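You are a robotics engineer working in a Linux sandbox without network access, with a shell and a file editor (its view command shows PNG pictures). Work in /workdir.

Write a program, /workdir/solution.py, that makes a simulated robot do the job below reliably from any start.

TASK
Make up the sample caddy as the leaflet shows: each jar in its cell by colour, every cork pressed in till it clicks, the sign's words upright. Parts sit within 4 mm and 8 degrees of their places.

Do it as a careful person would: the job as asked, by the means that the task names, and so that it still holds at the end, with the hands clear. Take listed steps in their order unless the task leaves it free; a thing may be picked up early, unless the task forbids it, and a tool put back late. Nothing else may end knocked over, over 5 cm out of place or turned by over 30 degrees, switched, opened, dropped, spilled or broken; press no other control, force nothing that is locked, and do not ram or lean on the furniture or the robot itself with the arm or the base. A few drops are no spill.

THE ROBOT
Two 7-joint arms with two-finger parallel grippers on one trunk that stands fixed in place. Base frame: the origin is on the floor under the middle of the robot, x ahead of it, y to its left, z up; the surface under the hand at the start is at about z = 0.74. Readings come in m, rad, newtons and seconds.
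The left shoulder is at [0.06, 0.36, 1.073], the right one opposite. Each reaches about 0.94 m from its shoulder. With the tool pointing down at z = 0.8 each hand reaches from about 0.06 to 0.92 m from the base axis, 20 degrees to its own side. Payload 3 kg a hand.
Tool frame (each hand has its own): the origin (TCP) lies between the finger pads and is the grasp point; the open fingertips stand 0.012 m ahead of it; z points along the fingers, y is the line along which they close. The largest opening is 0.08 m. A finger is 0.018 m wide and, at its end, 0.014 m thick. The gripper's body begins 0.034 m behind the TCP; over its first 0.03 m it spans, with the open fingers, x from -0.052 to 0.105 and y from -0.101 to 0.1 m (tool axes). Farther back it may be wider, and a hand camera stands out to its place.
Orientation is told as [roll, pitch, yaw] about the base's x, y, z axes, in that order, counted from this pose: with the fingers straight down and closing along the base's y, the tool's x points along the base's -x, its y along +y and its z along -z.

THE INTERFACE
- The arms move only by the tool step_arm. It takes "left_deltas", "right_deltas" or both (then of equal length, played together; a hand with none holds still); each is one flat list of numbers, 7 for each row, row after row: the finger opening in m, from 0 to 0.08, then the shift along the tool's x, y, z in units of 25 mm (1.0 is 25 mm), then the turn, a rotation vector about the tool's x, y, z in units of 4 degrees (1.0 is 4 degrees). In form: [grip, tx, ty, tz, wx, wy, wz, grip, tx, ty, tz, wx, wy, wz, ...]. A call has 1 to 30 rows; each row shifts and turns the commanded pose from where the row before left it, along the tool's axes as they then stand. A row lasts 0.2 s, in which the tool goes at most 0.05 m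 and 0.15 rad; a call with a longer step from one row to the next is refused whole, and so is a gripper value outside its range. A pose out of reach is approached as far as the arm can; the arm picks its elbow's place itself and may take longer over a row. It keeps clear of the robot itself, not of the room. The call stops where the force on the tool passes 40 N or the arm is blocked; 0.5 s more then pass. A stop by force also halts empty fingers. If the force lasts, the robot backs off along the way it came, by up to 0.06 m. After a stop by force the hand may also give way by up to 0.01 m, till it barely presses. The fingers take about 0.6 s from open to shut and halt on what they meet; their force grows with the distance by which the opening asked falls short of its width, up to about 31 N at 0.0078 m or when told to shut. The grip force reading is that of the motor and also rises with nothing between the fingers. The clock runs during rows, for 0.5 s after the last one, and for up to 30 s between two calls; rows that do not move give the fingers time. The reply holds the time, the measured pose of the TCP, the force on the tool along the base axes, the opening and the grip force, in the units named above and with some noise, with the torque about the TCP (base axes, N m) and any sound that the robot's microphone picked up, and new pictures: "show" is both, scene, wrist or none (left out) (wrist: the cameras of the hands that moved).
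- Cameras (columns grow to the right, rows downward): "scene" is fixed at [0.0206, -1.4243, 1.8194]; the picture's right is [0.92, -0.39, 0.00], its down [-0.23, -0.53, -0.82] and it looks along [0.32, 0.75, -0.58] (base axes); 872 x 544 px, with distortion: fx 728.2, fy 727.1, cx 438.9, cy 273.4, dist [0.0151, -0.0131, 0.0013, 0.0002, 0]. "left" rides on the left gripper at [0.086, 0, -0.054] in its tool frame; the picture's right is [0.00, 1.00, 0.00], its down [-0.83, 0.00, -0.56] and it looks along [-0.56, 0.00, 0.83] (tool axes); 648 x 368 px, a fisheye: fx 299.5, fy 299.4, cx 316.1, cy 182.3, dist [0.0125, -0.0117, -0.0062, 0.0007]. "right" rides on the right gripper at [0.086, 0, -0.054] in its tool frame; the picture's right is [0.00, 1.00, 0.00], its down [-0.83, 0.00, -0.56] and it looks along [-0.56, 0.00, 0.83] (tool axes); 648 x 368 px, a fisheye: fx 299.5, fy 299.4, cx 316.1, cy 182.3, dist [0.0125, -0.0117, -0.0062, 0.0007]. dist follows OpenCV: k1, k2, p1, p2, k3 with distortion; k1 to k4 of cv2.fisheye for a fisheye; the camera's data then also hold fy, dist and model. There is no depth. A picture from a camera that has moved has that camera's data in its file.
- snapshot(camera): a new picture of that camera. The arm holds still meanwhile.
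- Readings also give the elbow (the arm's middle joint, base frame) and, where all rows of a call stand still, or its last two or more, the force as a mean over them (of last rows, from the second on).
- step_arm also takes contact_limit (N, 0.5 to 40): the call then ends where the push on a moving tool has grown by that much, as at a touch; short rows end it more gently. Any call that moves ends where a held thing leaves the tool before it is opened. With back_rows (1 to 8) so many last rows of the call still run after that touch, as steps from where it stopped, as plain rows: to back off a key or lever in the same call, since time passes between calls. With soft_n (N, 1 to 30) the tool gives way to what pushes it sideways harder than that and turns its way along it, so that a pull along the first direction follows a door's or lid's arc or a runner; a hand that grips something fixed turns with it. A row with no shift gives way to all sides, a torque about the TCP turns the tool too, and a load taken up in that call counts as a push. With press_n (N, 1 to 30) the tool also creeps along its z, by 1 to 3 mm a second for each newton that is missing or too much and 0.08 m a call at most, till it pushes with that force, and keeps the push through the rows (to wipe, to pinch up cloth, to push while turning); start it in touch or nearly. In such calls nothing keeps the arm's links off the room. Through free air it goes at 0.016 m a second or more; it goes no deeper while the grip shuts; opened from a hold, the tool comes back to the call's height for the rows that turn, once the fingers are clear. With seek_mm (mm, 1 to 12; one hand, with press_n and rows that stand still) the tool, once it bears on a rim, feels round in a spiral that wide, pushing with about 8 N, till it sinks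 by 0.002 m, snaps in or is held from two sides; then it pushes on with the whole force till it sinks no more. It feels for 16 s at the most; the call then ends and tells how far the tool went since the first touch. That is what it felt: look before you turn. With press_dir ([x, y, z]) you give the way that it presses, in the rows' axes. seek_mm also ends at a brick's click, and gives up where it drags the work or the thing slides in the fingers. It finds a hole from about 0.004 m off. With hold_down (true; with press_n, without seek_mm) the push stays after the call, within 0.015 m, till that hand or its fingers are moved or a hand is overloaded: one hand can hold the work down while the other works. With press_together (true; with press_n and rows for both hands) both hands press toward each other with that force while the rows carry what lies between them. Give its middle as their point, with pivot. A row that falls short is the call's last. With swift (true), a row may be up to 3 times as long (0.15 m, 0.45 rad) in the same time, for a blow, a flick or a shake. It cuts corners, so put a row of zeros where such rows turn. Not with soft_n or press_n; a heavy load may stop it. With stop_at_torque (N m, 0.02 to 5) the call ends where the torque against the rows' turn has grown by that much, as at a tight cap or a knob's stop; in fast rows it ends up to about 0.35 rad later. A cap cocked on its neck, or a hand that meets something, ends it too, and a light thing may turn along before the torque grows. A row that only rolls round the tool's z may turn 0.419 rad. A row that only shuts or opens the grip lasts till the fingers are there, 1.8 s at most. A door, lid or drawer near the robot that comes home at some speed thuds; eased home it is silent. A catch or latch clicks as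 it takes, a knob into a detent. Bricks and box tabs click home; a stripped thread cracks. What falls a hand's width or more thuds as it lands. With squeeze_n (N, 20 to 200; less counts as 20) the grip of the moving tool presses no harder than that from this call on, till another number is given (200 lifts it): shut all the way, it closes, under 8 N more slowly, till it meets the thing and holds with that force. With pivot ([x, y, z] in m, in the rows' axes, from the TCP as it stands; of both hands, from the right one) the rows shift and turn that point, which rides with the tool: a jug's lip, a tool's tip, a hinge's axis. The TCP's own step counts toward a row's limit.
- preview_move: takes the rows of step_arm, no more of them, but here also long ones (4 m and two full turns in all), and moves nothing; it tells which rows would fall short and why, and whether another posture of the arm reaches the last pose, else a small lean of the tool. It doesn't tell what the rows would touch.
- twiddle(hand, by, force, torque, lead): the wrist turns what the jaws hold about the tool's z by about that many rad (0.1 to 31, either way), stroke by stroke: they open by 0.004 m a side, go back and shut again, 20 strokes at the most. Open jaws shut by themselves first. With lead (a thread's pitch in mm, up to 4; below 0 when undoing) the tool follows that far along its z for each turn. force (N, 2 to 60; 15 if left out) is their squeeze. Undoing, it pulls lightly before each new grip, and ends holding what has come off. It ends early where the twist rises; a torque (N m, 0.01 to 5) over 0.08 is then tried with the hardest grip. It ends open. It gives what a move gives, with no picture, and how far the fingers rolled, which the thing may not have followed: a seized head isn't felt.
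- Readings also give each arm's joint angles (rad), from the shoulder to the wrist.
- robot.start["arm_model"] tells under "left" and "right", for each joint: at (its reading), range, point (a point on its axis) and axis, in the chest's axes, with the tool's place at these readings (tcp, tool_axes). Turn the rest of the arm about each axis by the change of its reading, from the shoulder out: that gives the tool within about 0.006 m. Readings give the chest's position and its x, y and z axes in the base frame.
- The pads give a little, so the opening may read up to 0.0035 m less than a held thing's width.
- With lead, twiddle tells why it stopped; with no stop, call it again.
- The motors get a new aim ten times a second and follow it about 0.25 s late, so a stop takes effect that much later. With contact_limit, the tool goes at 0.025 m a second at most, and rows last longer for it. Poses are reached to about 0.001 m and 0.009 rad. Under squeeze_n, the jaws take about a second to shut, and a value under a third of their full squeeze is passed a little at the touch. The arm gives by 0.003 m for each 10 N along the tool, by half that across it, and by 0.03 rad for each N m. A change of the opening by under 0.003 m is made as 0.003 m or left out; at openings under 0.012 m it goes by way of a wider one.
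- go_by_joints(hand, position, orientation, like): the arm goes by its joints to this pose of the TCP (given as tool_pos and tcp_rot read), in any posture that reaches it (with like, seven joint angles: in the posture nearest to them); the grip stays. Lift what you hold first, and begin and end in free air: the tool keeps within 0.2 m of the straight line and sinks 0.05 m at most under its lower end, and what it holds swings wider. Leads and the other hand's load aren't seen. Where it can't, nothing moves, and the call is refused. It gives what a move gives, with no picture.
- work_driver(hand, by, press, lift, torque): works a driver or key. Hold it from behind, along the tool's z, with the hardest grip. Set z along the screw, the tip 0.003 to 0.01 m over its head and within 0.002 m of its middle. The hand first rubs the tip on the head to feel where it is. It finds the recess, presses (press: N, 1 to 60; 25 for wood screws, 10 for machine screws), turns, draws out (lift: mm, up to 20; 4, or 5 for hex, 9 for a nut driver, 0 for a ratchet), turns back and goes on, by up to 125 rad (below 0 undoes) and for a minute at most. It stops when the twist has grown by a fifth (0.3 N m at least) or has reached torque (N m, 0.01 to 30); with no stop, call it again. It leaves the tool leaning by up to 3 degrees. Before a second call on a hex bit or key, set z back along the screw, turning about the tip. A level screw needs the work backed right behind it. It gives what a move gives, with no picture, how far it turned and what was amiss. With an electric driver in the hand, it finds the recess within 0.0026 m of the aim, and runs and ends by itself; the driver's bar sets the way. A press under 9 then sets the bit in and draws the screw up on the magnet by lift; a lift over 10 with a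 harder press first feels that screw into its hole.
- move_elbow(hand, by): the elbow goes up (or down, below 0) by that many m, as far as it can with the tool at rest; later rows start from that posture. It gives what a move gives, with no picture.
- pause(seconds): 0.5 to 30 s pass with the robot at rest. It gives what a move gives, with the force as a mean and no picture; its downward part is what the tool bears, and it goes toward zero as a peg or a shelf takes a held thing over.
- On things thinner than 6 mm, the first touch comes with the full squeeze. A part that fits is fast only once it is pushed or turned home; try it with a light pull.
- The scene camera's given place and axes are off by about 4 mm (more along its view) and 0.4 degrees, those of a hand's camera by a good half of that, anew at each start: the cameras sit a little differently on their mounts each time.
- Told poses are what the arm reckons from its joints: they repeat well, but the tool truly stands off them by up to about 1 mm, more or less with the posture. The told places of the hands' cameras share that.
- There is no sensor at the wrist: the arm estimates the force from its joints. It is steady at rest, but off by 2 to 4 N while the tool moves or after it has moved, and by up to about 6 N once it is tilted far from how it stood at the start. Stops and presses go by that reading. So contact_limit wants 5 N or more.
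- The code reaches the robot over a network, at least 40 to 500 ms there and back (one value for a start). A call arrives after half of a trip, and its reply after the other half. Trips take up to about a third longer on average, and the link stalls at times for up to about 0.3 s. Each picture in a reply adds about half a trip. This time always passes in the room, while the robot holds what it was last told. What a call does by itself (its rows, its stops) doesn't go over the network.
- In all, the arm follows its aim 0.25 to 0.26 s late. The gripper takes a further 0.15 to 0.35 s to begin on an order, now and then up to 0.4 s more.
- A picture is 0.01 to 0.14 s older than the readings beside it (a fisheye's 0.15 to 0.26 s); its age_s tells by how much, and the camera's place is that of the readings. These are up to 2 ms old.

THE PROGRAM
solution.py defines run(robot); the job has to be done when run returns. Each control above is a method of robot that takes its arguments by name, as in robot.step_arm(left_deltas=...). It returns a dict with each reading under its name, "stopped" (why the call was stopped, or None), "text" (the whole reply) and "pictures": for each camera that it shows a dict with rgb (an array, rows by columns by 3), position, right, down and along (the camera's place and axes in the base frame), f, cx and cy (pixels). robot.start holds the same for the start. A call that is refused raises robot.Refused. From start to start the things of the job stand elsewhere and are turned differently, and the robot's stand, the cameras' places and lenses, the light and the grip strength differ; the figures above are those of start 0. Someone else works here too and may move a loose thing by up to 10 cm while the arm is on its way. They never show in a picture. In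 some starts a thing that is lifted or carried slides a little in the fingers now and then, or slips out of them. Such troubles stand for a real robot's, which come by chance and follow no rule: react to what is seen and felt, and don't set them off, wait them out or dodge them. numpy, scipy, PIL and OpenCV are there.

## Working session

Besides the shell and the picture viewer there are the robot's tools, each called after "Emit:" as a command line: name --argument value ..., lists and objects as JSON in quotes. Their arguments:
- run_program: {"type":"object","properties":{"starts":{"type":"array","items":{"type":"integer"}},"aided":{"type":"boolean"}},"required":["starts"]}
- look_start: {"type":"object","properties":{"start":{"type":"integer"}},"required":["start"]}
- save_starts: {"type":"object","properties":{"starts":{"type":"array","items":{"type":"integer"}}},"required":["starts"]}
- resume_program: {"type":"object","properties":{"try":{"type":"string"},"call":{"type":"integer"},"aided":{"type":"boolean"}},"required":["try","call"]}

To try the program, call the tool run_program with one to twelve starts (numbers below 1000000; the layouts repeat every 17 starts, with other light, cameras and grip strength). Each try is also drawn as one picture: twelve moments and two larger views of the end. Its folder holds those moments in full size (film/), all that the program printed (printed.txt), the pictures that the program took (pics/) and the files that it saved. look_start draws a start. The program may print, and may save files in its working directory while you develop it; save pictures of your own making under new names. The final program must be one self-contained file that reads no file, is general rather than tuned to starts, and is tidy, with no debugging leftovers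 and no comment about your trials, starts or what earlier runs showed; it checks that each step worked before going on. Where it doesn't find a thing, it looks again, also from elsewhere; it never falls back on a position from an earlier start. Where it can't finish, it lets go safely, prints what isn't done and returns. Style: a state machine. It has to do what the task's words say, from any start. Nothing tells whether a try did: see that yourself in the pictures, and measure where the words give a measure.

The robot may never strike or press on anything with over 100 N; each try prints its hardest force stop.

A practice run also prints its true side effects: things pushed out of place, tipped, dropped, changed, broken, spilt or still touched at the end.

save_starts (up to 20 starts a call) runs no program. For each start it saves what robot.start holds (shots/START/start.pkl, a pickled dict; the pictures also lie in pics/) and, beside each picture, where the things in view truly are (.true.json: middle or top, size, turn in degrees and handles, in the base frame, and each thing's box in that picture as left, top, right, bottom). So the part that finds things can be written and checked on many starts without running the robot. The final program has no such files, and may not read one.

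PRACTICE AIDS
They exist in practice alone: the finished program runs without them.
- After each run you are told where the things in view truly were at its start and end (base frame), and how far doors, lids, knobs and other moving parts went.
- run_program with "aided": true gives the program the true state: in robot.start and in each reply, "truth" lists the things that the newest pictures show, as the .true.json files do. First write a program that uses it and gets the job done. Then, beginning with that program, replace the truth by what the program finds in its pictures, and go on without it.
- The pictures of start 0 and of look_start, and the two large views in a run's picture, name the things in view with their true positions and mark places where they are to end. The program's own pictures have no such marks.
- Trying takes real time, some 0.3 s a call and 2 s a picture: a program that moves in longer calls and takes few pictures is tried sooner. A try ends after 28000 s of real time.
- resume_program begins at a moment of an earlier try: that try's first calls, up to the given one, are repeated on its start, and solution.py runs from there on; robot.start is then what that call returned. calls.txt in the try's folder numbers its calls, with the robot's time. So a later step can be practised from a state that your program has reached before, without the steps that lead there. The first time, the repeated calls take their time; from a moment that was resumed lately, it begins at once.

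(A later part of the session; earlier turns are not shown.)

```bash
cd /workdir && cat src/f_arm.py src/g_plan.py
```

```text
# ------------------------------------------------------------------ the robot

class Trouble(Exception):
    """A step did not work out."""


class Thing:
    """Something on the table; `sure` is false while it has to be looked for."""

    def __init__(self, name, shape, pose=None):
        self.name, self.shape, self.pose = name, shape, pose
        self.sure = pose is not None

    @property
    def body(self):
        return self.shape, self.pose

    @property
    def centre(self):
        return apply(self.pose, self.shape.centre)

    def seen_at(self, pose):
        self.pose, self.sure = pose, True

    def missed(self, why):
        self.sure = False
        return Trouble(f"the {self.name} {why}")


class Rig:
    """Both arms, the robot's latest reply, and whether a click has been heard."""

    def __init__(self, robot):
        self.robot, self.reply = robot, robot.start
        self.left, self.right = Arm(self, "left"), Arm(self, "right")
        self.arms = (self.left, self.right)
        self.clicked = False

    def other(self, arm):
        return self.left if arm is self.right else self.right

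    def play(self, ways, look=False, **options):
        """Takes arms through their lists of poses, a row for each; gives the new views, if any."""
        count = max(map(len, ways.values())) + look
        ways = {arm: way + way[-1:] * (count - len(way)) for arm, way in ways.items()}
        for first in range(0, count, 30):
            parts = {arm: way[first:first + 30] for arm, way in ways.items()}
            rows = {f"{arm.side}_deltas": arm.rows(part) for arm, part in parts.items()}
            if look and first + 30 >= count:
                options["show"] = "wrist"
            try:
                self.reply = self.robot.step_arm(**rows, **options)
            except self.robot.Refused as refusal:
                raise Trouble(str(refusal)) from refusal
            self.clicked |= any(sound in self.reply["text"].partition("heard:")[2] for sound in ("snap", "click"))
            for arm, part in parts.items():
                arm.follow(part, pressing="press_n" in options)
            for arm in self.arms:
                arm.check_load()
            if self.reply["stopped"]:
                break
        return [self.view(arm, self.reply) for arm in ways if "show" in options]

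    def view(self, arm, reply=None):
        picture = (reply or self.robot.snapshot(camera=arm.side))["pictures"][arm.side]
        loads = [each.load.body for each in self.arms if each.load]
        return View(picture, arm.mount, [each.hand for each in self.arms] + loads)

    def travel(self, routes, look=False):
        """Moves arms through free air, each by way of its own list of poses."""
        views = self.play({arm: arm.way(route) for arm, route in routes.items()}, look)
        if self.reply["stopped"]:
            raise Trouble(self.reply["stopped"])
        for arm, route in routes.items():
            if np.linalg.norm(origin(arm.pose) - origin(route[-1])) > 0.025:
                raise Trouble(f"the {arm.side} hand fell short of its aim")
        return views


class Arm:
    """One arm: its readings, the pose it was last told (`aim`), and what it holds.

    `hold` is the load's pose in the tool frame.
    """

    def __init__(self, rig, side):
        self.rig, self.side = rig, side
        self.outward = 1 if side == "left" else -1
        self.shoulder = np.add(rig.reply["chest position"], rig.reply["arm_model"][side]["point"][0])
        self.aim, self.opening = self.pose, 0.08
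        self.mount = np.eye(4)
        self.load, self.hold, self.held_width = None, None, None
        self.first_view = View(rig.reply["pictures"][side], self.mount, [])
        self.camera_in_tool = inverse(self.pose) @ self.first_view.told

    @property
    def pose(self):
        axes = Rotation.from_euler("xyz", self.rig.reply[f"{self.side}_tcp_rot"]).as_matrix()
        return frame(self.rig.reply[f"{self.side}_tool_pos"], axes) @ turn(Y, 180)

    @property
    def width(self):
        return self.rig.reply[f"{self.side}_gripper_width"]

    @property
    def hand(self):
        return hand_shape(round(1000 * self.width)), self.pose

    def bodies(self, pose, opening=None):
        """The hand and its load as they would be with the tool at a pose."""
        hand = hand_shape(round(1000 * (self.width if opening is None else opening))), pose
        return [hand] + ([(self.load.shape, pose @ self.hold)] if self.load else [])

    def imagined_view(self, pose, blockers):
        view = copy.copy(self.first_view)
        view.camera, view.blockers = pose @ self.camera_in_tool, self.bodies(pose) + blockers
        return view

    # ---- reach

    def attitude(self, pose):
        """The tool's swing from straight down and its yaw (rad), the yaw as the wrist can turn to it."""
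        swing = unit(np.cross(-Z, pose[:3, 2])) * math.radians(angle(-Z, pose[:3, 2]))
        yaw = heading(-rotation(swing).T @ pose[:3, 0])
        middle = self.middle_yaw(pose)
        return np.r_[swing[:2], math.radians(middle + wrapped(yaw - middle))]

    def middle_yaw(self, pose):
        return heading(origin(pose) - 0.2 * pose[:3, 2] - self.shoulder) - 45 * self.outward

    def stretch(self, pose):
        """How far the wrist is from the shoulder; the straight arm spans 0.72 m."""
        along = pose[:3, 2]
        flange = origin(pose) - 0.207 * along - self.shoulder
        return np.linalg.norm(flange - 0.088 * unit(flange - along * (flange @ along)))

    def wrist_turn(self, pose):
        return abs(math.degrees(self.attitude(pose)[2]) - self.middle_yaw(pose))

    def reaches(self, *poses):
        return all(0.26 < self.stretch(pose) < 0.708 and self.wrist_turn(pose) < 148 for pose in poses)

    def effort(self, pose):
        return np.linalg.norm(self.attitude(pose) - self.attitude(self.aim))

    # ---- moves

    def way(self, route, step=0.04):
        """A pose for each row, straight from the aim through the poses of the route."""
        poses = []
        for start, end in zip([self.aim] + route, route):
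            before, after = (np.r_[origin(pose), self.attitude(pose)] for pose in (start, end))
            change = after - before
            count = math.ceil(max(np.linalg.norm(change[:3]) / step, np.linalg.norm(change[3:]) / 0.125, 0.1))
            for x, y, z, swing_x, swing_y, yaw in np.linspace(before, after, count + 1)[1:]:
                poses.append(frame((x, y, z), rotation((swing_x, swing_y, 0)) @ rotation(Z * yaw)) @ turn(Y, 180))
        return poses

    def rows(self, way):
        steps = [inverse(before) @ after for before, after in zip([self.aim] + way, way)]
        return [float(value) for step in steps for value in
                (self.opening, *origin(step) / 0.025, *np.degrees(rotation_vector(step[:3, :3])) / 4)]

    def follow(self, way, pressing):
        """Brings the aim up to date after a call. A press shifts it unseen, which shows in the next free move."""
        reply, pose = self.rig.reply, self.pose
        if "commanded pose is now the measured" in reply["text"]:
            self.aim = pose
        elif reply["stopped"]:
            spots = [placed(end, origin(start) + share * (origin(end) - origin(start)))
                     for start, end in zip([self.aim] + way, way) for share in np.linspace(0, 1, 21)]
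            self.aim = min(spots, key=lambda spot: np.linalg.norm(origin(spot) - origin(pose))
                           + 0.1 * np.linalg.norm(spot[:3, :3] - pose[:3, :3]))
        else:
            self.aim = way[-1]
        if not pressing and np.linalg.norm(reply[f"{self.side}_ft_force"]) < 6:
            if np.linalg.norm(origin(pose) - origin(self.aim)) > 0.0018:
                self.aim = placed(self.aim, origin(pose))
            if np.linalg.norm(rotation_vector(pose[:3, :3].T @ self.aim[:3, :3])) > 0.012:
                self.aim = placed(pose, origin(self.aim))

    def go(self, *route, look=False):
        return self.rig.travel({self: list(route)}, look)

    def creep(self, target, limit=9):
        """Goes slowly to a pose and tells whether it got there without a touch."""
        self.rig.play({self: self.way([target], 0.01)}, contact_limit=limit)
        return not self.rig.reply["stopped"]

    def steer(self, target):
        """Moves by the measured miss, which is finer than aiming at the target itself."""
        swing = target[:3, :3] @ self.pose[:3, :3].T
        if np.linalg.norm(rotation_vector(swing)) < 0.004:
            swing = np.eye(3)
        self.go(frame(origin(self.aim) + origin(target) - origin(self.pose), swing @ self.aim[:3, :3]))

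    def press(self, force, rows=2, **options):
        """Presses straight down."""
        down = [float(value) for value in self.aim[:3, :3].T @ -Z]
        self.rig.play({self: [self.aim] * rows}, press_n=force, press_dir=down, **options)

    # ---- the fingers

    def jaws(self, opening):
        self.opening = opening
        self.rig.play({self: [self.aim]})

    def take(self, thing, hold):
        self.load, self.hold, self.held_width = thing, hold, self.width
        thing.seen_at(self.pose @ hold)

    def check_load(self):
        if self.load:
            self.load.pose = self.pose @ self.hold
            if self.width < 0.4 * self.held_width:
                lost, self.load = self.load, None
                raise lost.missed("has slipped out of the fingers")

    def release(self, opening):
        self.load = None
        self.jaws(opening)


# ------------------------------------------------------------------ planning

# The ways to sweep the table: the near and the far x, the height, the yaw and the lean.
SWEEPS = ((0.48, 0.70, 1.0, 0, 12), (0.44, 0.66, 1.03, 0, 25), (0.52, 0.72, 1.0, 35, 12), (0.52, 0.72, 1.0, -35, 12))


def face_grip(point, flip, tilt=0):
    """A tool pose in a thing's frame that closes along its y; tilt above 0 lifts the camera."""
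    return frame(point) @ turn(Z, flip) @ turn(Y, 180 + tilt)


def sign_grip(outward):
    """Each hand takes its own end of the sign's top edge and leans away from the other."""
    return face_grip((-0.03 * outward, 0, SIGN.height - 0.008), 90 - 90 * outward, -30)


def spun_like(pose, model):
    """A round thing's pose, turned about its own axis so that it lies as much like the model as it can."""
    swing = turn(unit(np.cross(model[:3, 2], pose[:3, 2])), angle(model[:3, 2], pose[:3, 2]))
    return placed(swing @ model, origin(pose))


def backed(pose, distance=0.06):
    return pose @ shift(0, 0, -distance)


def looking_at(point, yaw, distance, steep=27):
    """A tool pose whose camera has the point in its free middle, `steep` degrees off the vertical."""
    pose = tool_pose(point, yaw, steep - 27, yaw)
    return pose @ turn(Y, -27) @ shift(0, 0, -distance) @ turn(Y, 27) @ shift(-0.086, 0, 0.054)


def lowest(bodies):
    return min(apply(pose, shape.skin)[:, 2].min() for shape, pose in bodies)


def centred_hold(shape, hold):
    """Where a thing comes to lie once the pads have closed on it from both sides."""
    grip_point = apply(inverse(hold), np.zeros(3))
    if isinstance(shape, Lathe) and shape is not SPOON:
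        anchor, now = np.array([0, 0, grip_point[2]]), hold[:3, 2]
        wanted = now * (1, 0, 1)
    else:
        anchor, now = grip_point * (1, 0, 1), hold[:3, 1]
        wanted = Y * np.sign(now[1])
    about = frame(apply(hold, anchor))
    hold = about @ turn(unit(np.cross(now, wanted)), angle(now, wanted)) @ inverse(about) @ hold
    return moved(hold, -Y * apply(hold, anchor)[1])


def round_grips(shape, pose):
    """Tool poses, in its own frame, that take a jar or a cork across its axis; the plainest first."""
    axis, up = pose[:3, 2], pose[2, :3]
    if angle(axis, Z) < 40:
        return [face_grip((0, 0, shape.height - 0.0015 - 0.00006 * abs(tilt)), spin, tilt)
                for tilt in (0, 10, -10, 20, -20, 30, 40, 50) for spin in range(0, 360, 15)]
    if angle(axis, Z) > 140:
        return [face_grip(shape.centre, spin, 180 + tilt)
                for tilt in (45, 35, 20, 0) for spin in range(0, 360, 15)]
    height = 0.030 if shape is JAR else 0.016
    grips = []
    for slant, roll, flip in itertools.product((45, 35, 25, 10, 0, -15, -30), (0, 15, -15, 30, -30), (0, 180)):
        tilt = (90 - slant) * (1 if flip else -1)
        for depth in (0.002, -0.002):
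            grips.append(turn(Z, heading(up) + roll) @ face_grip((0, 0, height), flip, -tilt) @ shift(0, 0, depth))
    return grips


def free_spots(views, area, half_sizes, wanted):
    """Spots of bare table with that much room about them, the nearest to the wanted one first."""
    spots, bare = colour_map(views, "table", TABLE + 0.008, area)
    window = np.ones([2 * round(size / 0.005) + 1 for size in half_sizes], np.uint8)
    solid = cv2.medianBlur((bare > 0.5).astype(np.uint8), 3)
    free = spots[cv2.erode(solid, window, borderValue=0) > 0] * (1, 1, 0) + TABLE * Z
    return free[np.argsort(np.linalg.norm(free[:, :2] - wanted, axis=1))]
```

```bash
cd /workdir && sed -n 1,360p src/h_job.py
```

```text
# ------------------------------------------------------------------ what stands where

class Stage(enum.Enum):
    LOOSE = enum.auto()
    PUT_IN = enum.auto()
    PRESSED = enum.auto()
    DONE = enum.auto()


class Part(Thing):
    """A thing that goes into the caddy: its seat there, and how far above it it first meets a rim."""

    def __init__(self, name, shape, seat, entry, colour=None, in_rack=None):
        super().__init__(name, shape)
        self.seat, self.entry, self.colour, self.in_rack = seat, entry, colour, in_rack
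        self.stage, self.searches = Stage.LOOSE, 0


def cell(colour):
    column, row = CELLS[colour]
    x, y = CAVITY_MIDDLE
    return shift(x + (1 - column) * CELL_PITCH, y + (0.5 - row) * CELL_PITCH, CADDY_FLOOR)


class Scene:
    """What is known of the table, and the looks that keep it true."""

    def __init__(self):
        self.caddy, self.rack = Thing("caddy", CADDY), Thing("rack", RACK)
        middle = shift(*CAVITY_MIDDLE, CADDY_FLOOR)
        self.dividers = [Part("long divider", LONG_DIVIDER, middle, 0.030, in_rack=shift(0, -0.045, 0))]
        for name, side, y in (("first", -1, -0.135), ("second", 1, -0.09)):
            seat = middle @ shift(side * CELL_PITCH / 2, 0, 0) @ turn(Z, -90)
            self.dividers.append(Part(f"{name} short divider", SHORT_DIVIDER, seat, 0.030, in_rack=shift(0, y, 0)))
        self.jars = {colour: Part(f"{colour} jar", JAR, cell(colour), 0.040, colour) for colour in CELLS}
        self.corks = [Part(f"cork of the {colour} jar", CORK, cell(colour) @ ON_JAR, 0.009, colour) for colour in CELLS]
        self.spoon = Part("spoon", SPOON, shift(*SPOON_HOLE, CADDY_FLOOR), 0.030, in_rack=shift(0.15, -0.05, 0))
        self.sign = Part("sign", SIGN, shift(*SLOT_MIDDLE, CADDY_FLOOR), 0.030, in_rack=np.eye(4))
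        self.parts = [*self.dividers, *self.jars.values(), *self.corks, self.spoon, self.sign]
        self.loose_corks, self.room, self.boards = [], [], []
        self.area, self.overview = None, []

    def bodies(self, *leaving_out):
        """All things of known place, as (shape, pose) pairs."""
        things = [self.caddy, self.rack, *self.parts, *self.loose_corks]
        return [thing.body for thing in things if thing.sure and thing not in leaving_out]

    def near(self, thing, *leaving_out):
        """The bodies that could hide a thing."""
        return [(shape, pose) for shape, pose in self.bodies(thing, *leaving_out)
                if shape.distance(apply(inverse(pose), thing.centre[None]))[0] < thing.shape.radius + 0.06]

    def ground_under(self, spot, margin):
        """The heights at which something may stand at a spot."""
        inside = -min(JAR_BOARD.distance(apply(inverse(pose), [(*spot[:2], TABLE + 0.004)]))[0]
                      for pose in self.boards + [self.rack.pose])
        return [BOARD] if inside > 0.0039 else [TABLE, BOARD] if inside > -margin else [TABLE]

    def set_caddy(self, pose):
        for part in self.parts:
            if part.stage is not Stage.LOOSE:
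                part.pose = pose @ inverse(self.caddy.pose) @ part.pose
        self.caddy.seen_at(pose)

    def set_rack(self, pose):
        self.rack.seen_at(pose)
        for part in self.parts:
            if part.in_rack is not None:
                part.seen_at(pose @ part.in_rack)

    def see_caddy(self, views):
        score, pose = settle(CADDY, self.caddy.pose, views, 0.008, (-2, 0, 2), self.near(self.caddy))
        if score < 0.45:
            raise self.caddy.missed("is not where it was")
        self.set_caddy(pose)

    def see_rack(self, views):
        score, pose = settle(RACK, self.rack.pose, views, 0.012, (-3, 0, 3), self.near(self.rack))
        if score < 0.4:
            raise self.rack.missed("is not where it was")
        self.set_rack(pose)

    def see_round(self, thing, views):
        """Measures a loose jar or cork; tells whether it stands plainly upright."""
        shape, others = thing.shape, self.near(thing)
        score, pose = best(find_round(shape, TILTS[shape], thing.centre, views, 0.012, others))
        if score < 0.5 or colour_share(shape, pose, views, thing.colour if shape is JAR else "tan") < 0.3:
            raise thing.missed("is not where it was")
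        centre = apply(pose, shape.centre)
        standing = best(settle(shape, shift(*centre[:2], height), views, 0.006, others=others)
                        for height in self.ground_under(centre, 0.008))
        upright = angle(pose[:3, 2], Z) < 12 and standing[0] > score - 0.06
        thing.seen_at(standing[1] if upright else pose)
        return upright

    def see_load(self, arm, views):
        """Measures how the load sits in the fingers, in which it can slide and swing."""
        shape, tool, others = arm.load.shape, arm.pose, self.near(arm.load)

        def refined(poses, reach, freedom):
            pose = search(shape, poses, views, grid(reach, 0.001) @ tool[:3, :3].T, others)[1]
            pose = fit(shape, pose, views, np.array(freedom), tool[:3, :3], others)
            return match(shape, pose, views, others=others)[0], pose

        score, pose = refined([tool @ arm.hold], (0.003, 0.002, 0), (0.002, 0.001, 0.0007, 0.3, 0.7, 0.3))
        lateral = shift(0, (inverse(tool) @ pose - arm.hold)[1, 3], 0)
        slid = refined([tool @ lateral @ turn(Y, swing) @ arm.hold for swing in sorted(range(-20, 21, 2), key=abs)],
                       (0.010, 0, 0.012), (0.002, 0.001, 0.002, 0.3, 2, 0.3))
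        if slid[0] > score + 0.08:
            score, pose = slid
        if score < 0.3:
            raise Trouble(f"the {arm.load.name} is not seen in the hand")
        arm.take(arm.load, inverse(tool) @ pose)


# ------------------------------------------------------------------ skills

class Worker:
    """The moves, looks and grips that the job is made of."""

    def __init__(self, robot):
        self.rig, self.scene = Rig(robot), Scene()
        self.left, self.right = self.rig.arms

    # ---- moving about

    def obstacles(self, arm, *leaving_out):
        other = self.rig.other(arm)
        boards = [(JAR_BOARD, pose) for pose in self.scene.boards]
        return self.scene.room + boards + self.scene.bodies(arm.load, *leaving_out) + [other.hand]

    def route(self, arm, target):
        """A way up, across and down, no higher than the things in between ask for."""
        obstacles = self.obstacles(arm)
        for floor in (0.80, 0.845, 0.89, 0.925):
            tops = [moved(pose, Z * max(0, floor - lowest(arm.bodies(pose)))) for pose in (arm.aim, target)]
            way = arm.way(tops, 0.02)[len(arm.way(tops[:1], 0.02)) - 1:]
            room = [min(gap(body, obstacles) for body in arm.bodies(pose)) for pose in way]
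            if min(room) >= min(0.02, room[0] - 0.002, room[-1] - 0.002):
                break
        return [pose for pose, before in zip(tops + [target], [arm.aim] + tops)
                if pose is target or not np.allclose(pose, before, atol=1e-4)]

    def fly(self, arm, target, look=False):
        return arm.go(*self.route(arm, target), look=look)

    def park(self, arm):
        spot = tool_pose((0.40, 0.38 * arm.outward, 1.02), -60 * arm.outward)
        if np.linalg.norm(origin(arm.aim) - origin(spot)) > 0.03:
            self.fly(arm, spot)

    def make_room(self, arm):
        self.park(self.rig.other(arm))

    # ---- looking

    def viewpoint(self, arm, point, yaws, distance, steeps):
        """A free pose within reach from which the arm's camera has the point well in view."""
        obstacles, blockers = self.obstacles(arm), [self.rig.other(arm).hand]
        around = point + grid((0.04, 0.04, 0), 0.02)
        for farther, steep, yaw, aside in itertools.product((0, 0.04, 0.08, 0.13, 0.2), steeps, yaws, (0, 25, -25)):
            pose = looking_at(point, yaw, distance + farther, steep)
            eye = frame(origin(pose @ arm.camera_in_tool))
            pose = eye @ turn(Z, aside) @ inverse(eye) @ pose
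            if (arm.reaches(pose) and origin(pose)[2] < 1.09
                    and arm.imagined_view(pose, blockers).shows(around).mean() > 0.75
                    and min(gap(body, obstacles) for body in arm.bodies(pose)) > 0.03):
                return pose
        raise Trouble(f"the {arm.side} hand finds no place to look from")

    def look_at(self, arm, point, yaws=(0, 30, -30), distance=0.2, steeps=(27, 40, 52)):
        return self.fly(arm, self.viewpoint(arm, point, yaws, distance, steeps), look=True)

    def look_about(self, arm, point, distance=0.27):
        """Two looks at a point from different sides."""
        toward = heading(point - arm.shoulder)
        return [view for side in (-1, 1)
                for view in self.look_at(arm, point, [toward + side * off for off in (40, 25, 10, 0)], distance)]

    def look_over(self, manner):
        """Both cameras sweep the table, in one of several manners."""
        near, far, height, yaw, lean = SWEEPS[manner % len(SWEEPS)]
        views = []
        for x, y in ((near, 0.12), (far, 0.12), (far, 0.40), (near, 0.40)):
            targets = {self.left: tool_pose((x, y, height), yaw, lean, 180 + yaw),
                       self.right: tool_pose((x, y - 0.54, height), yaw, lean, 180 + yaw)}
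            views += self.rig.travel({arm: self.route(arm, pose) for arm, pose in targets.items()}, look=True)
        self.scene.overview = views
        return views

    def look_over_side(self, arm):
        """One camera sweeps its own side and the middle."""
        return [view for x, y in ((0.50, 0.02), (0.72, 0.02), (0.76, 0.36), (0.50, 0.36))
                for view in self.fly(arm, tool_pose((x, y * arm.outward, 0.96), 0, 8, 180), look=True)]

    def watch(self, arm, part):
        """A look from the idle hand at a plate that hovers over the caddy, tied to the caddy's place."""
        watcher, caddy = self.rig.other(arm), self.scene.caddy
        normal = heading(part.pose[:3, 1])
        yaws = [yaw for yaw in (normal + off for off in (-45, 45, 135, -135, -30, 30, -60, 60))
                if math.sin(math.radians(yaw)) * watcher.outward < 0]
        yaws.sort(key=lambda yaw: math.cos(math.radians(yaw)) < 0)
        view, = self.look_at(watcher, apply(part.pose, (0, 0, 0.01)), yaws, 0.22, (52, 40))
        others = self.scene.near(caddy)
        seen = settle(CADDY, caddy.pose, [view], 0.005, others=others)[1]
        seen = fit(CADDY, seen, [view], np.array([0.001] * 3 + [0.1] * 3), others=others)
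        view.camera = caddy.pose @ inverse(seen) @ view.camera
        return view

    # ---- taking

    def can_grasp(self, arm, grasp, opening, thing, least=0.002):
        obstacles = self.obstacles(arm, thing)[:-1]
        return arm.reaches(grasp, backed(grasp), moved(grasp, 0.04 * Z)) and all(
            gap(arm.bodies(backed(grasp, back), opening)[0], obstacles) > least for back in (0, 0.02, 0.05))

    def close_on(self, arm, thing, grasp, widths):
        """Goes from nearby onto the grasp and shuts the fingers."""
        opening = arm.opening
        arm.go(backed(grasp, 0.03))
        there = arm.creep(grasp)
        if there:
            arm.jaws(0.0)
        if not there or not widths[0] < arm.width < widths[1]:
            arm.jaws(opening)
            arm.go(backed(arm.aim))
            raise thing.missed("did not come between the fingers")
        hold = inverse(arm.pose) @ thing.pose
        arm.take(thing, centred_hold(thing.shape, hold) if isinstance(thing, Part) else hold)

    def take_from_rack(self, part, grip, widths):
        arm, scene = self.right, self.scene
        arm.opening = 0.03
        scene.see_rack(self.look_at(arm, part.centre))
        scene.see_rack(self.fly(arm, backed(part.pose @ grip), look=True))
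        self.close_on(arm, part, part.pose @ grip, widths)

    def draw_out(self, arm, height):
        arm.load.in_rack = None
        if not arm.creep(moved(arm.aim, height * Z), 15):
            raise Trouble(f"the {arm.load.name} does not come free")

    def round_grip(self, arm, thing):
        """The plainest grip by which an arm can take a jar or a cork, or None."""
        grips = round_grips(thing.shape, thing.pose)
        if angle(thing.pose[:3, 2], Z) < 40:
            usual = -45 * arm.outward
            grips.sort(key=lambda grip: angle(grip[:3, 2], -Z)
                       + 0.04 * abs(wrapped(heading(-(thing.pose @ grip)[:3, 0]) - usual)))
        grips = [grip for grip in grips if arm.reaches(thing.pose @ grip)]
        return next((grip for least in (0.006, 0.002) for grip in grips
                     if self.can_grasp(arm, thing.pose @ grip, thing.shape.width + 0.016, thing, least)), None)

    def take_round(self, arm, thing):
        opening, views = thing.shape.width + 0.016, []
        for _ in range(4):
            grip = self.round_grip(arm, thing)
            if grip is None:
                break
            before, arm.opening = thing.pose, 0.08
            views = views[-1:] + self.fly(arm, backed(thing.pose @ grip), look=True)
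            if not self.scene.see_round(thing, views) and len(views) < 2:
                toward = heading(-arm.aim[:3, 0])
                views += self.look_at(arm, thing.centre, [toward + off for off in (60, -60, 40, -40, 20, -20, 0)], 0.17)
                self.scene.see_round(thing, views)
                continue
            thing.pose = spun_like(thing.pose, before)
            if (angle(thing.pose[:3, 2], before[:3, 2]) < 12
                    and self.can_grasp(arm, thing.pose @ grip, opening, thing, 0.0005)):
                arm.opening = opening
                self.close_on(arm, thing, thing.pose @ grip, (0.024, 0.045))
                return
        raise thing.missed("offers no grip")

    def pass_sign(self, taker):
        """Hands the sign over; it stays in whichever hand is idle until its turn comes."""
        giver, sign = self.rig.other(taker), self.scene.sign
        self.park(taker)
        self.fly(giver, shift(0.46, 0, 0.90) @ turn(Z, -90) @ inverse(giver.hold))
        taker.opening = 0.03
        views = self.look_at(taker, sign.centre, [-yaw * taker.outward for yaw in (45, 30, 60)])
        poses = [giver.pose @ turn(Y, swing) @ giver.hold for swing in range(-20, 21, 2)]
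        pose = search(SIGN, poses, views, grid((0.002, 0.012, 0.012), 0.002))[1]
        pose = fit(SIGN, pose, views, np.array([0.002, 0.003, 0.003, 2, 0.3, 0.3]))
        if match(SIGN, pose, views)[0] < 0.35:
            raise Trouble("the sign is not seen in the hand")
        giver.take(sign, inverse(giver.pose) @ pose)
        grasp = pose @ sign_grip(taker.outward)
        taker.go(backed(grasp, 0.1))
        self.close_on(taker, sign, grasp, PLATE_WIDTHS)
        giver.release(0.03)
        giver.go(backed(giver.aim))

    def free(self, arm):
        """Makes an arm ready for work."""
        if arm.load is self.scene.sign:
            self.pass_sign(self.rig.other(arm))
        self.make_room(arm)

    # ---- putting

    def seat_of(self, arm, part):
        """The part's seat in the caddy, or None; a round part is turned so that the hand has the most room."""
        if part.shape not in (JAR, CORK):
            return part.seat
        obstacles = self.obstacles(arm, self.scene.jars[part.colour])[:-1]
        options = []
        for spin in range(0, 360, 15):
            seat = part.seat @ turn(Z, spin)
            tool = self.scene.caddy.pose @ seat @ inverse(arm.hold)
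            if arm.reaches(tool, moved(tool, 0.06 * Z)):
                room = gap(arm.bodies(tool, arm.width + 0.008)[0], obstacles)
                if room > -0.001:
                    options.append((min(room, 0.003) - 0.0003 * arm.effort(tool), seat))
        return best(options)[1]

    def line_up(self, arm, part, seat):
        """Brings the held part just over its seat and gives the tool's pose with the part home."""
        scene = self.scene
        views = self.fly(arm, scene.caddy.pose @ shift(0, 0, part.entry + 0.03) @ seat @ inverse(arm.hold), look=True)
        scene.see_caddy(views)
        if part is scene.sign:
            views.append(self.watch(arm, part))
        scene.see_load(arm, views)
        home = scene.caddy.pose @ seat @ inverse(arm.hold)
        for above in (0.012, 0.007, 0.003):
            arm.steer(moved(home, Z * (part.entry + above)))
        return home

    def sink(self, arm, home, lowest_height, enough):
        """Lowers the held part to `lowest_height` above its seat, feeling for the way in if it stops over `enough`."""
        def height():
            return origin(arm.pose)[2] - origin(home)[2]
        arm.creep(moved(arm.aim, Z * (lowest_height - height())), 6)
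        if height() > enough:
            arm.press(10, seek_mm=3)
        if height() > enough:
            raise Trouble(f"the {arm.load.name} does not go in")

    def tamp(self, arm, part, force):
        """Presses on a part's top with shut fingers; gives the top's height over its due one."""
        top = apply(self.scene.caddy.pose @ part.seat, (0, 0, part.shape.height))
        over = tool_pose(top + FINGERTIPS * Z, heading(-arm.aim[:3, 0]))
        self.fly(arm, moved(over, Z * 0.035))
        arm.jaws(0.0)
        arm.creep(moved(over, Z * -0.003), 6)
        arm.press(force, rows=8)
        if part.shape is CORK and not self.rig.clicked:
            arm.creep(moved(arm.aim, Z * -0.006), 10)
        height = origin(arm.pose)[2] - origin(over)[2]
        arm.go(moved(arm.aim, Z * 0.05))
        return height


# ------------------------------------------------------------------ the job

class State(enum.Enum):
    """Each state is run by the method of Job that bears its name."""
    SURVEY = enum.auto()
    BRING_CADDY = enum.auto()
```

```bash
cd /workdir && sed -n 360,700p src/h_job.py
```

```text
    BRING_CADDY = enum.auto()
    CALIBRATE = enum.auto()
    FETCH_RACK = enum.auto()
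    LIFT_SIGN = enum.auto()
    CHOOSE = enum.auto()
    FIND = enum.auto()
    TAKE = enum.auto()
    STAND_UP = enum.auto()
    INSERT = enum.auto()
    PRESS = enum.auto()
    CHECK = enum.auto()
    RETURN_RACK = enum.auto()
    RECOVER = enum.auto()
    FINISH = enum.auto()
    END = enum.auto()


class Job(Worker):
    WORK_SPOT = (0.43, 0.0)
    RACK_WITHIN = 0.845
    PATIENCE = 8

    def __init__(self, robot):
        super().__init__(robot)
        self.part, self.arm = None, self.right
        self.rack_home, self.surveys = None, 0
        self.resume, self.troubles = None, collections.Counter()

    def run(self):
        state = State.SURVEY
        while state is not State.END:
            try:
                state = getattr(self, state.name.lower())()
            except Trouble as trouble:
                state = self.after(trouble, state)

    def after(self, trouble, state):
        """The state that follows a trouble."""
        if state is State.FINISH:
            return State.END
        if state in (State.SURVEY, State.BRING_CADDY, State.CALIBRATE):
            self.resume = State.SURVEY
        elif state in (State.FETCH_RACK, State.LIFT_SIGN, State.RETURN_RACK):
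            self.resume = state
        elif state is not State.RECOVER:
            self.resume = State.CHOOSE
        self.troubles[self.resume, self.part] += 1
        if self.troubles[self.resume, self.part] > self.PATIENCE:
            print(f"Giving up: {trouble}.")
            return State.FINISH
        return State.RECOVER

    def holder(self, thing):
        return next((arm for arm in self.rig.arms if arm.load is thing), None)

    # ---- making ready

    def survey(self):
        scene = self.scene
        views = self.look_over(self.surveys)
        self.surveys += 1
        scene.area = find_table(views)
        if scene.area is None:
            raise Trouble("the table is not seen")
        (rack_score, rack), (board_score, board) = find_boards(views, scene.area)
        caddy_score, caddy = find_caddy(views, scene.area)
        if rack_score < 0.45 or caddy_score < 0.55:
            raise Trouble("the caddy or the rack is not seen")
        scene.set_rack(rack)
        scene.set_caddy(caddy)
        self.rack_home = rack
        scene.room = find_room(views, scene.area, origin(rack)[0] + 0.015)
        scene.boards = [board] if board_score > 0.4 else []
        for jar in scene.jars.values():
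            self.find_jar(jar, views)
        return State.BRING_CADDY

    def bring_caddy(self):
        scene, caddy = self.scene, self.scene.caddy
        if (abs(wrapped(heading(caddy.pose[:3, 0]) + 90)) < 10 and origin(caddy.pose)[0] < 0.47
                and abs(origin(caddy.pose)[1]) < 0.15):
            return State.CALIBRATE
        spots = free_spots(scene.overview, (0.30, 0.56, -0.32, 0.32), (0.09, 0.125), self.WORK_SPOT)
        if not len(spots):
            spots = free_spots(scene.overview, (0.30, 0.56, -0.36, 0.36), (0.075, 0.11), self.WORK_SPOT)
        if not len(spots):
            raise Trouble("there is no room for the caddy")
        goal = frame(spots[0]) @ turn(Z, -90)
        options = []
        for arm, wall, flip, tilt in itertools.product(self.rig.arms, (-0.060, 0.0525), (0, 180), (0, 15, -15)):
            grip = face_grip((0.008, wall, CADDY_TOP - 0.008), flip, tilt)
            if arm.reaches(goal @ grip) and self.can_grasp(arm, caddy.pose @ grip, 0.05, caddy):
                options.append((-abs(tilt) - 100 * max(0.68, arm.stretch(caddy.pose @ grip))
                                - 0.01 * arm.wrist_turn(goal @ grip), (arm, grip)))
        if not options:
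            raise Trouble("the caddy offers no grip")
        arm, grip = best(options)[1]
        self.make_room(arm)
        arm.opening = 0.05
        scene.see_caddy(self.fly(arm, backed(caddy.pose @ grip, 0.09), look=True))
        self.close_on(arm, caddy, caddy.pose @ grip, (0.006, 0.028))
        start, end = arm.aim, goal @ inverse(arm.hold)
        across = moved(start, origin(goal) - origin(caddy.pose))
        for height in (0.042, 0.08):
            route = [moved(pose, height * Z) for pose in (start, across, end)]
            if min(gap((CADDY, pose @ arm.hold), scene.bodies(caddy)) for pose in arm.way(route, 0.02)[3:]) > 0.008:
                break
        arm.creep(route[0], 30)
        self.rig.play({arm: arm.way(route[1:] + [moved(end, 0.012 * Z)], 0.025)})
        if self.rig.reply["stopped"]:
            raise Trouble(self.rig.reply["stopped"])
        arm.creep(moved(end, -0.001 * Z), 14)
        arm.release(0.05)
        arm.go(backed(arm.aim))
        scene.set_caddy(goal)
        return State.CALIBRATE

    def calibrate(self):
        """Each camera learns how it sits on its hand, from three looks at the caddy."""
        scene, caddy = self.scene, self.scene.caddy
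        for arm in sorted(self.rig.arms, key=lambda each: np.linalg.norm(origin(each.aim) - caddy.centre)):
            self.make_room(arm)
            arm.opening = 0.08
            views = []
            for yaw in (150, 75, -10):
                views += self.fly(arm, looking_at(apply(caddy.pose, (0, 0, CADDY_TOP)), -yaw * arm.outward, 0.17), True)
            scene.see_caddy(views)
            mount, pose = fit_mount(CADDY, caddy.pose, views)
            if min(match(CADDY, pose, [view])[0] for view in views) < 0.6:
                raise Trouble("the looks at the caddy disagree")
            arm.mount = mount
            scene.set_caddy(pose)
        return State.FETCH_RACK

    def slide_rack(self, handle, grip, widths, offset):
        arm, scene = self.right, self.scene
        self.take_from_rack(handle, grip, widths)
        start = arm.pose
        slid = arm.creep(moved(arm.aim, offset), 20)
        scene.set_rack(moved(scene.rack.pose, (origin(arm.pose) - origin(start)) * (1, 1, 0)))
        arm.release(0.03)
        arm.go(backed(arm.aim))
        if not slid:
            raise Trouble("the rack does not slide")

    def fetch_rack(self):
        """Draws the rack near by its front divider, if the sign stands out of reach."""
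        self.make_room(self.right)
        beyond = origin(self.scene.rack.pose)[0] - self.RACK_WITHIN
        if beyond > 0:
            self.slide_rack(self.scene.dividers[1], face_grip((0, 0, 0.033), 180), PLATE_WIDTHS, -X * (beyond + 0.01))
        return State.LIFT_SIGN

    def lift_sign(self):
        """The sign stands in the way of a hand that takes the dividers, so it is picked up early."""
        sign = self.scene.sign
        if sign.in_rack is not None:
            self.take_from_rack(sign, sign_grip(self.right.outward), PLATE_WIDTHS)
            self.draw_out(self.right, 0.035)
        return State.CHOOSE

    # ---- a part's way into the caddy

    def choose(self):
        self.part = part = next((each for each in self.scene.parts if each.stage is not Stage.DONE), None)
        if part is None:
            return State.RETURN_RACK
        if self.holder(part):
            self.arm = self.holder(part)
            return State.INSERT
        if part.stage is not Stage.LOOSE:
            return State.PRESS
        return State.TAKE if part.sure else State.FIND

    def idle_arm(self):
        return self.left if self.right.load else self.right

    def find_jar(self, jar, views):
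        score, pose = find_jar(jar.colour, views, self.scene.area)
        if score > 0.48:
            jar.seen_at(pose)

    def find(self):
        """Looks for the part, each time more widely or from elsewhere."""
        scene, part, arm = self.scene, self.part, self.idle_arm()
        if part.shape is CORK and scene.loose_corks:
            scene.loose_corks.sort(key=lambda cork: self.round_grip(arm, cork) is None)
            part.seen_at(scene.loose_corks.pop(0).pose)
            return State.TAKE
        part.searches += 1
        if part.shape is CORK and part.searches == 1:
            self.free(self.right)
            self.right.opening = 0.08
            views = self.look_over_side(self.right)
        else:
            views = self.look_over(part.searches)
        if part.shape is JAR:
            self.find_jar(part, views)
        elif part.shape is CORK:
            found = find_corks(views, scene.area, scene.bodies() + scene.room[1:])
            scene.loose_corks = [Thing("cork", CORK, pose) for score, pose in found if score > 0.48]
        if not part.sure and not (part.shape is CORK and scene.loose_corks):
            raise Trouble(f"the {part.name} is not found")
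        return State.CHOOSE

    def take(self):
        scene, part = self.scene, self.part
        if part.shape in (JAR, CORK):
            arms = (self.left, self.right) if part.shape is JAR else (self.right, self.left)
            self.arm = arm = next((each for each in arms if self.round_grip(each, part) is not None), None)
            if arm is None:
                raise part.missed("is out of reach")
            self.free(arm)
            self.take_round(arm, part)
        else:
            self.arm = arm = self.right
            self.free(arm)
            if part is scene.spoon:
                self.take_from_rack(part, face_grip((0, 0, 0.094), 180), (0.002, 0.013))
            else:
                self.take_from_rack(part, face_grip((0, 0, 0.037), 180), PLATE_WIDTHS)
            self.draw_out(arm, 0.035 if part is scene.spoon else 0.02)
        return State.INSERT

    def stand_up(self):
        """Sets the held jar or cork down on a free spot, as nearly upright as the hand can get it."""
        scene, arm, part = self.scene, self.arm, self.part
        spots = free_spots(scene.overview, (0.32, 0.62, -0.5, 0.5), (0.035, 0.035), (0.45, 0.27 * arm.outward))
        spots = [spot for spot in spots[::7][:150] if gap((JAR, frame(spot)), scene.bodies(part)) > 0.045][:4]
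        obstacles = self.obstacles(arm)
        axis = arm.hold[:3, 2]
        upright = math.degrees(math.atan2(axis[0], -axis[2]))
        for short, spot, yaw in itertools.product(range(0, int(abs(upright)) + 5, 5), spots, range(-180, 180, 30)):
            tool = turn(Z, yaw) @ turn(Y, 180 + upright - np.sign(upright) * short)
            load = tool @ arm.hold
            tool = moved(tool, spot - apply(load, part.shape.centre) * (1, 1, 0) - Z * lowest([(part.shape, load)]))
            if arm.reaches(tool, backed(tool)) and gap(arm.bodies(tool, arm.width + 0.012)[0], obstacles) > 0.003:
                break
        else:
            raise Trouble(f"there is no place to stand the {part.name} up")
        self.fly(arm, moved(tool, 0.015 * Z))
        arm.creep(moved(tool, -0.001 * Z), 6)
        arm.release(arm.width + 0.012)
        arm.go(backed(arm.aim, 0.07))
        part.seen_at(frame(spot))
        return State.TAKE

    def insert(self):
        scene, arm, part = self.scene, self.arm, self.part
        self.make_room(arm)
        if part.shape is CORK:
            part.seat = inverse(scene.caddy.pose) @ scene.jars[part.colour].pose @ ON_JAR
        seat = self.seat_of(arm, part)
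        if seat is None or (part.shape in (JAR, CORK) and angle(arm.hold[:3, 2], -Z) > 25):
            return State.STAND_UP
        home = self.line_up(arm, part, seat)
        self.rig.clicked = False
        self.sink(arm, home, *DEPTHS[part.shape])
        arm.release(arm.width + 0.01)
        part.stage = Stage.PUT_IN
        arm.go(moved(arm.aim, 0.05 * Z))
        return State.PRESS

    def press(self):
        """Dividers and corks are pressed home; the other parts sink by their weight."""
        part = self.part
        if part.stage is Stage.PUT_IN and part.shape in (LONG_DIVIDER, SHORT_DIVIDER, CORK):
            height = self.tamp(self.arm, part, 30 if part.shape is CORK else 10)
            if abs(height) > 0.0025 or (part.shape is CORK and not self.rig.clicked):
                raise Trouble(f"the {part.name} is not home")
        part.stage = Stage.PRESSED
        return State.CHECK

    def check(self):
        scene, arm, part = self.scene, self.arm, self.part
        arm.opening = 0.08
        part.pose = scene.caddy.pose @ part.seat
        if part.shape in (JAR, CORK):
            views = self.fly(arm, moved(arm.aim, 0.02 * Z), look=True)
        else:
            views = self.look_at(arm, part.centre, (-40 * arm.outward, -20 * arm.outward, 0))
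        scene.see_caddy(views)
        score, pose = settle(part.shape, part.pose, views, 0.004, others=scene.near(part))
        if part.shape in (JAR, CORK):
            part.pose = pose
        part.stage = Stage.DONE
        return State.CHOOSE

    # ---- troubles, and the end

    def recover(self):
        """Gets the hands clear, and looks anew for the caddy or the rack if they have moved."""
        scene = self.scene
        for arm in self.rig.arms:
            if arm.load in (scene.caddy, scene.rack):
                arm.creep(moved(arm.aim, Z * (TABLE - lowest([arm.load.body]) - 0.002)), 14)
                arm.release(0.05)
            if origin(arm.aim)[2] < 0.93:
                arm.creep(moved(arm.aim, 0.05 * Z), 25)
        if self.resume is not State.SURVEY:
            for thing, update in ((scene.caddy, scene.set_caddy), (scene.rack, scene.set_rack)):
                if not thing.sure:
                    arm = self.right if thing is scene.rack else self.arm
                    self.make_room(arm)
                    score, pose = scan(thing.shape, thing.pose, self.look_about(arm, thing.centre))
                    if score < 0.35:
                        raise Trouble(f"the {thing.name} is not found")
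                    update(pose)
        return self.resume

    def return_rack(self):
        scene = self.scene
        offset = origin(self.rack_home) - origin(scene.rack.pose)
        if np.linalg.norm(offset) > 0.025:
            self.make_room(self.right)
            self.right.opening = 0.04
            grip = face_grip((0, -0.135, 0.0135), 180)
            scene.see_rack(self.fly(self.right, backed(scene.rack.pose @ grip), look=True))
            self.close_on(self.right, scene.rack, scene.rack.pose @ grip, (0.012, 0.022))
            self.right.creep(moved(self.right.aim, offset), 20)
            self.right.release(0.04)
            self.right.go(backed(self.right.aim))
        return State.FINISH

    def finish(self):
        missing = [part.name for part in self.scene.parts if part.stage is not Stage.DONE]
        if missing:
            print("Not done:", ", ".join(missing))
        for arm in self.rig.arms:
            self.park(arm)
        return State.END


def run(robot):
    Job(robot).run()
```

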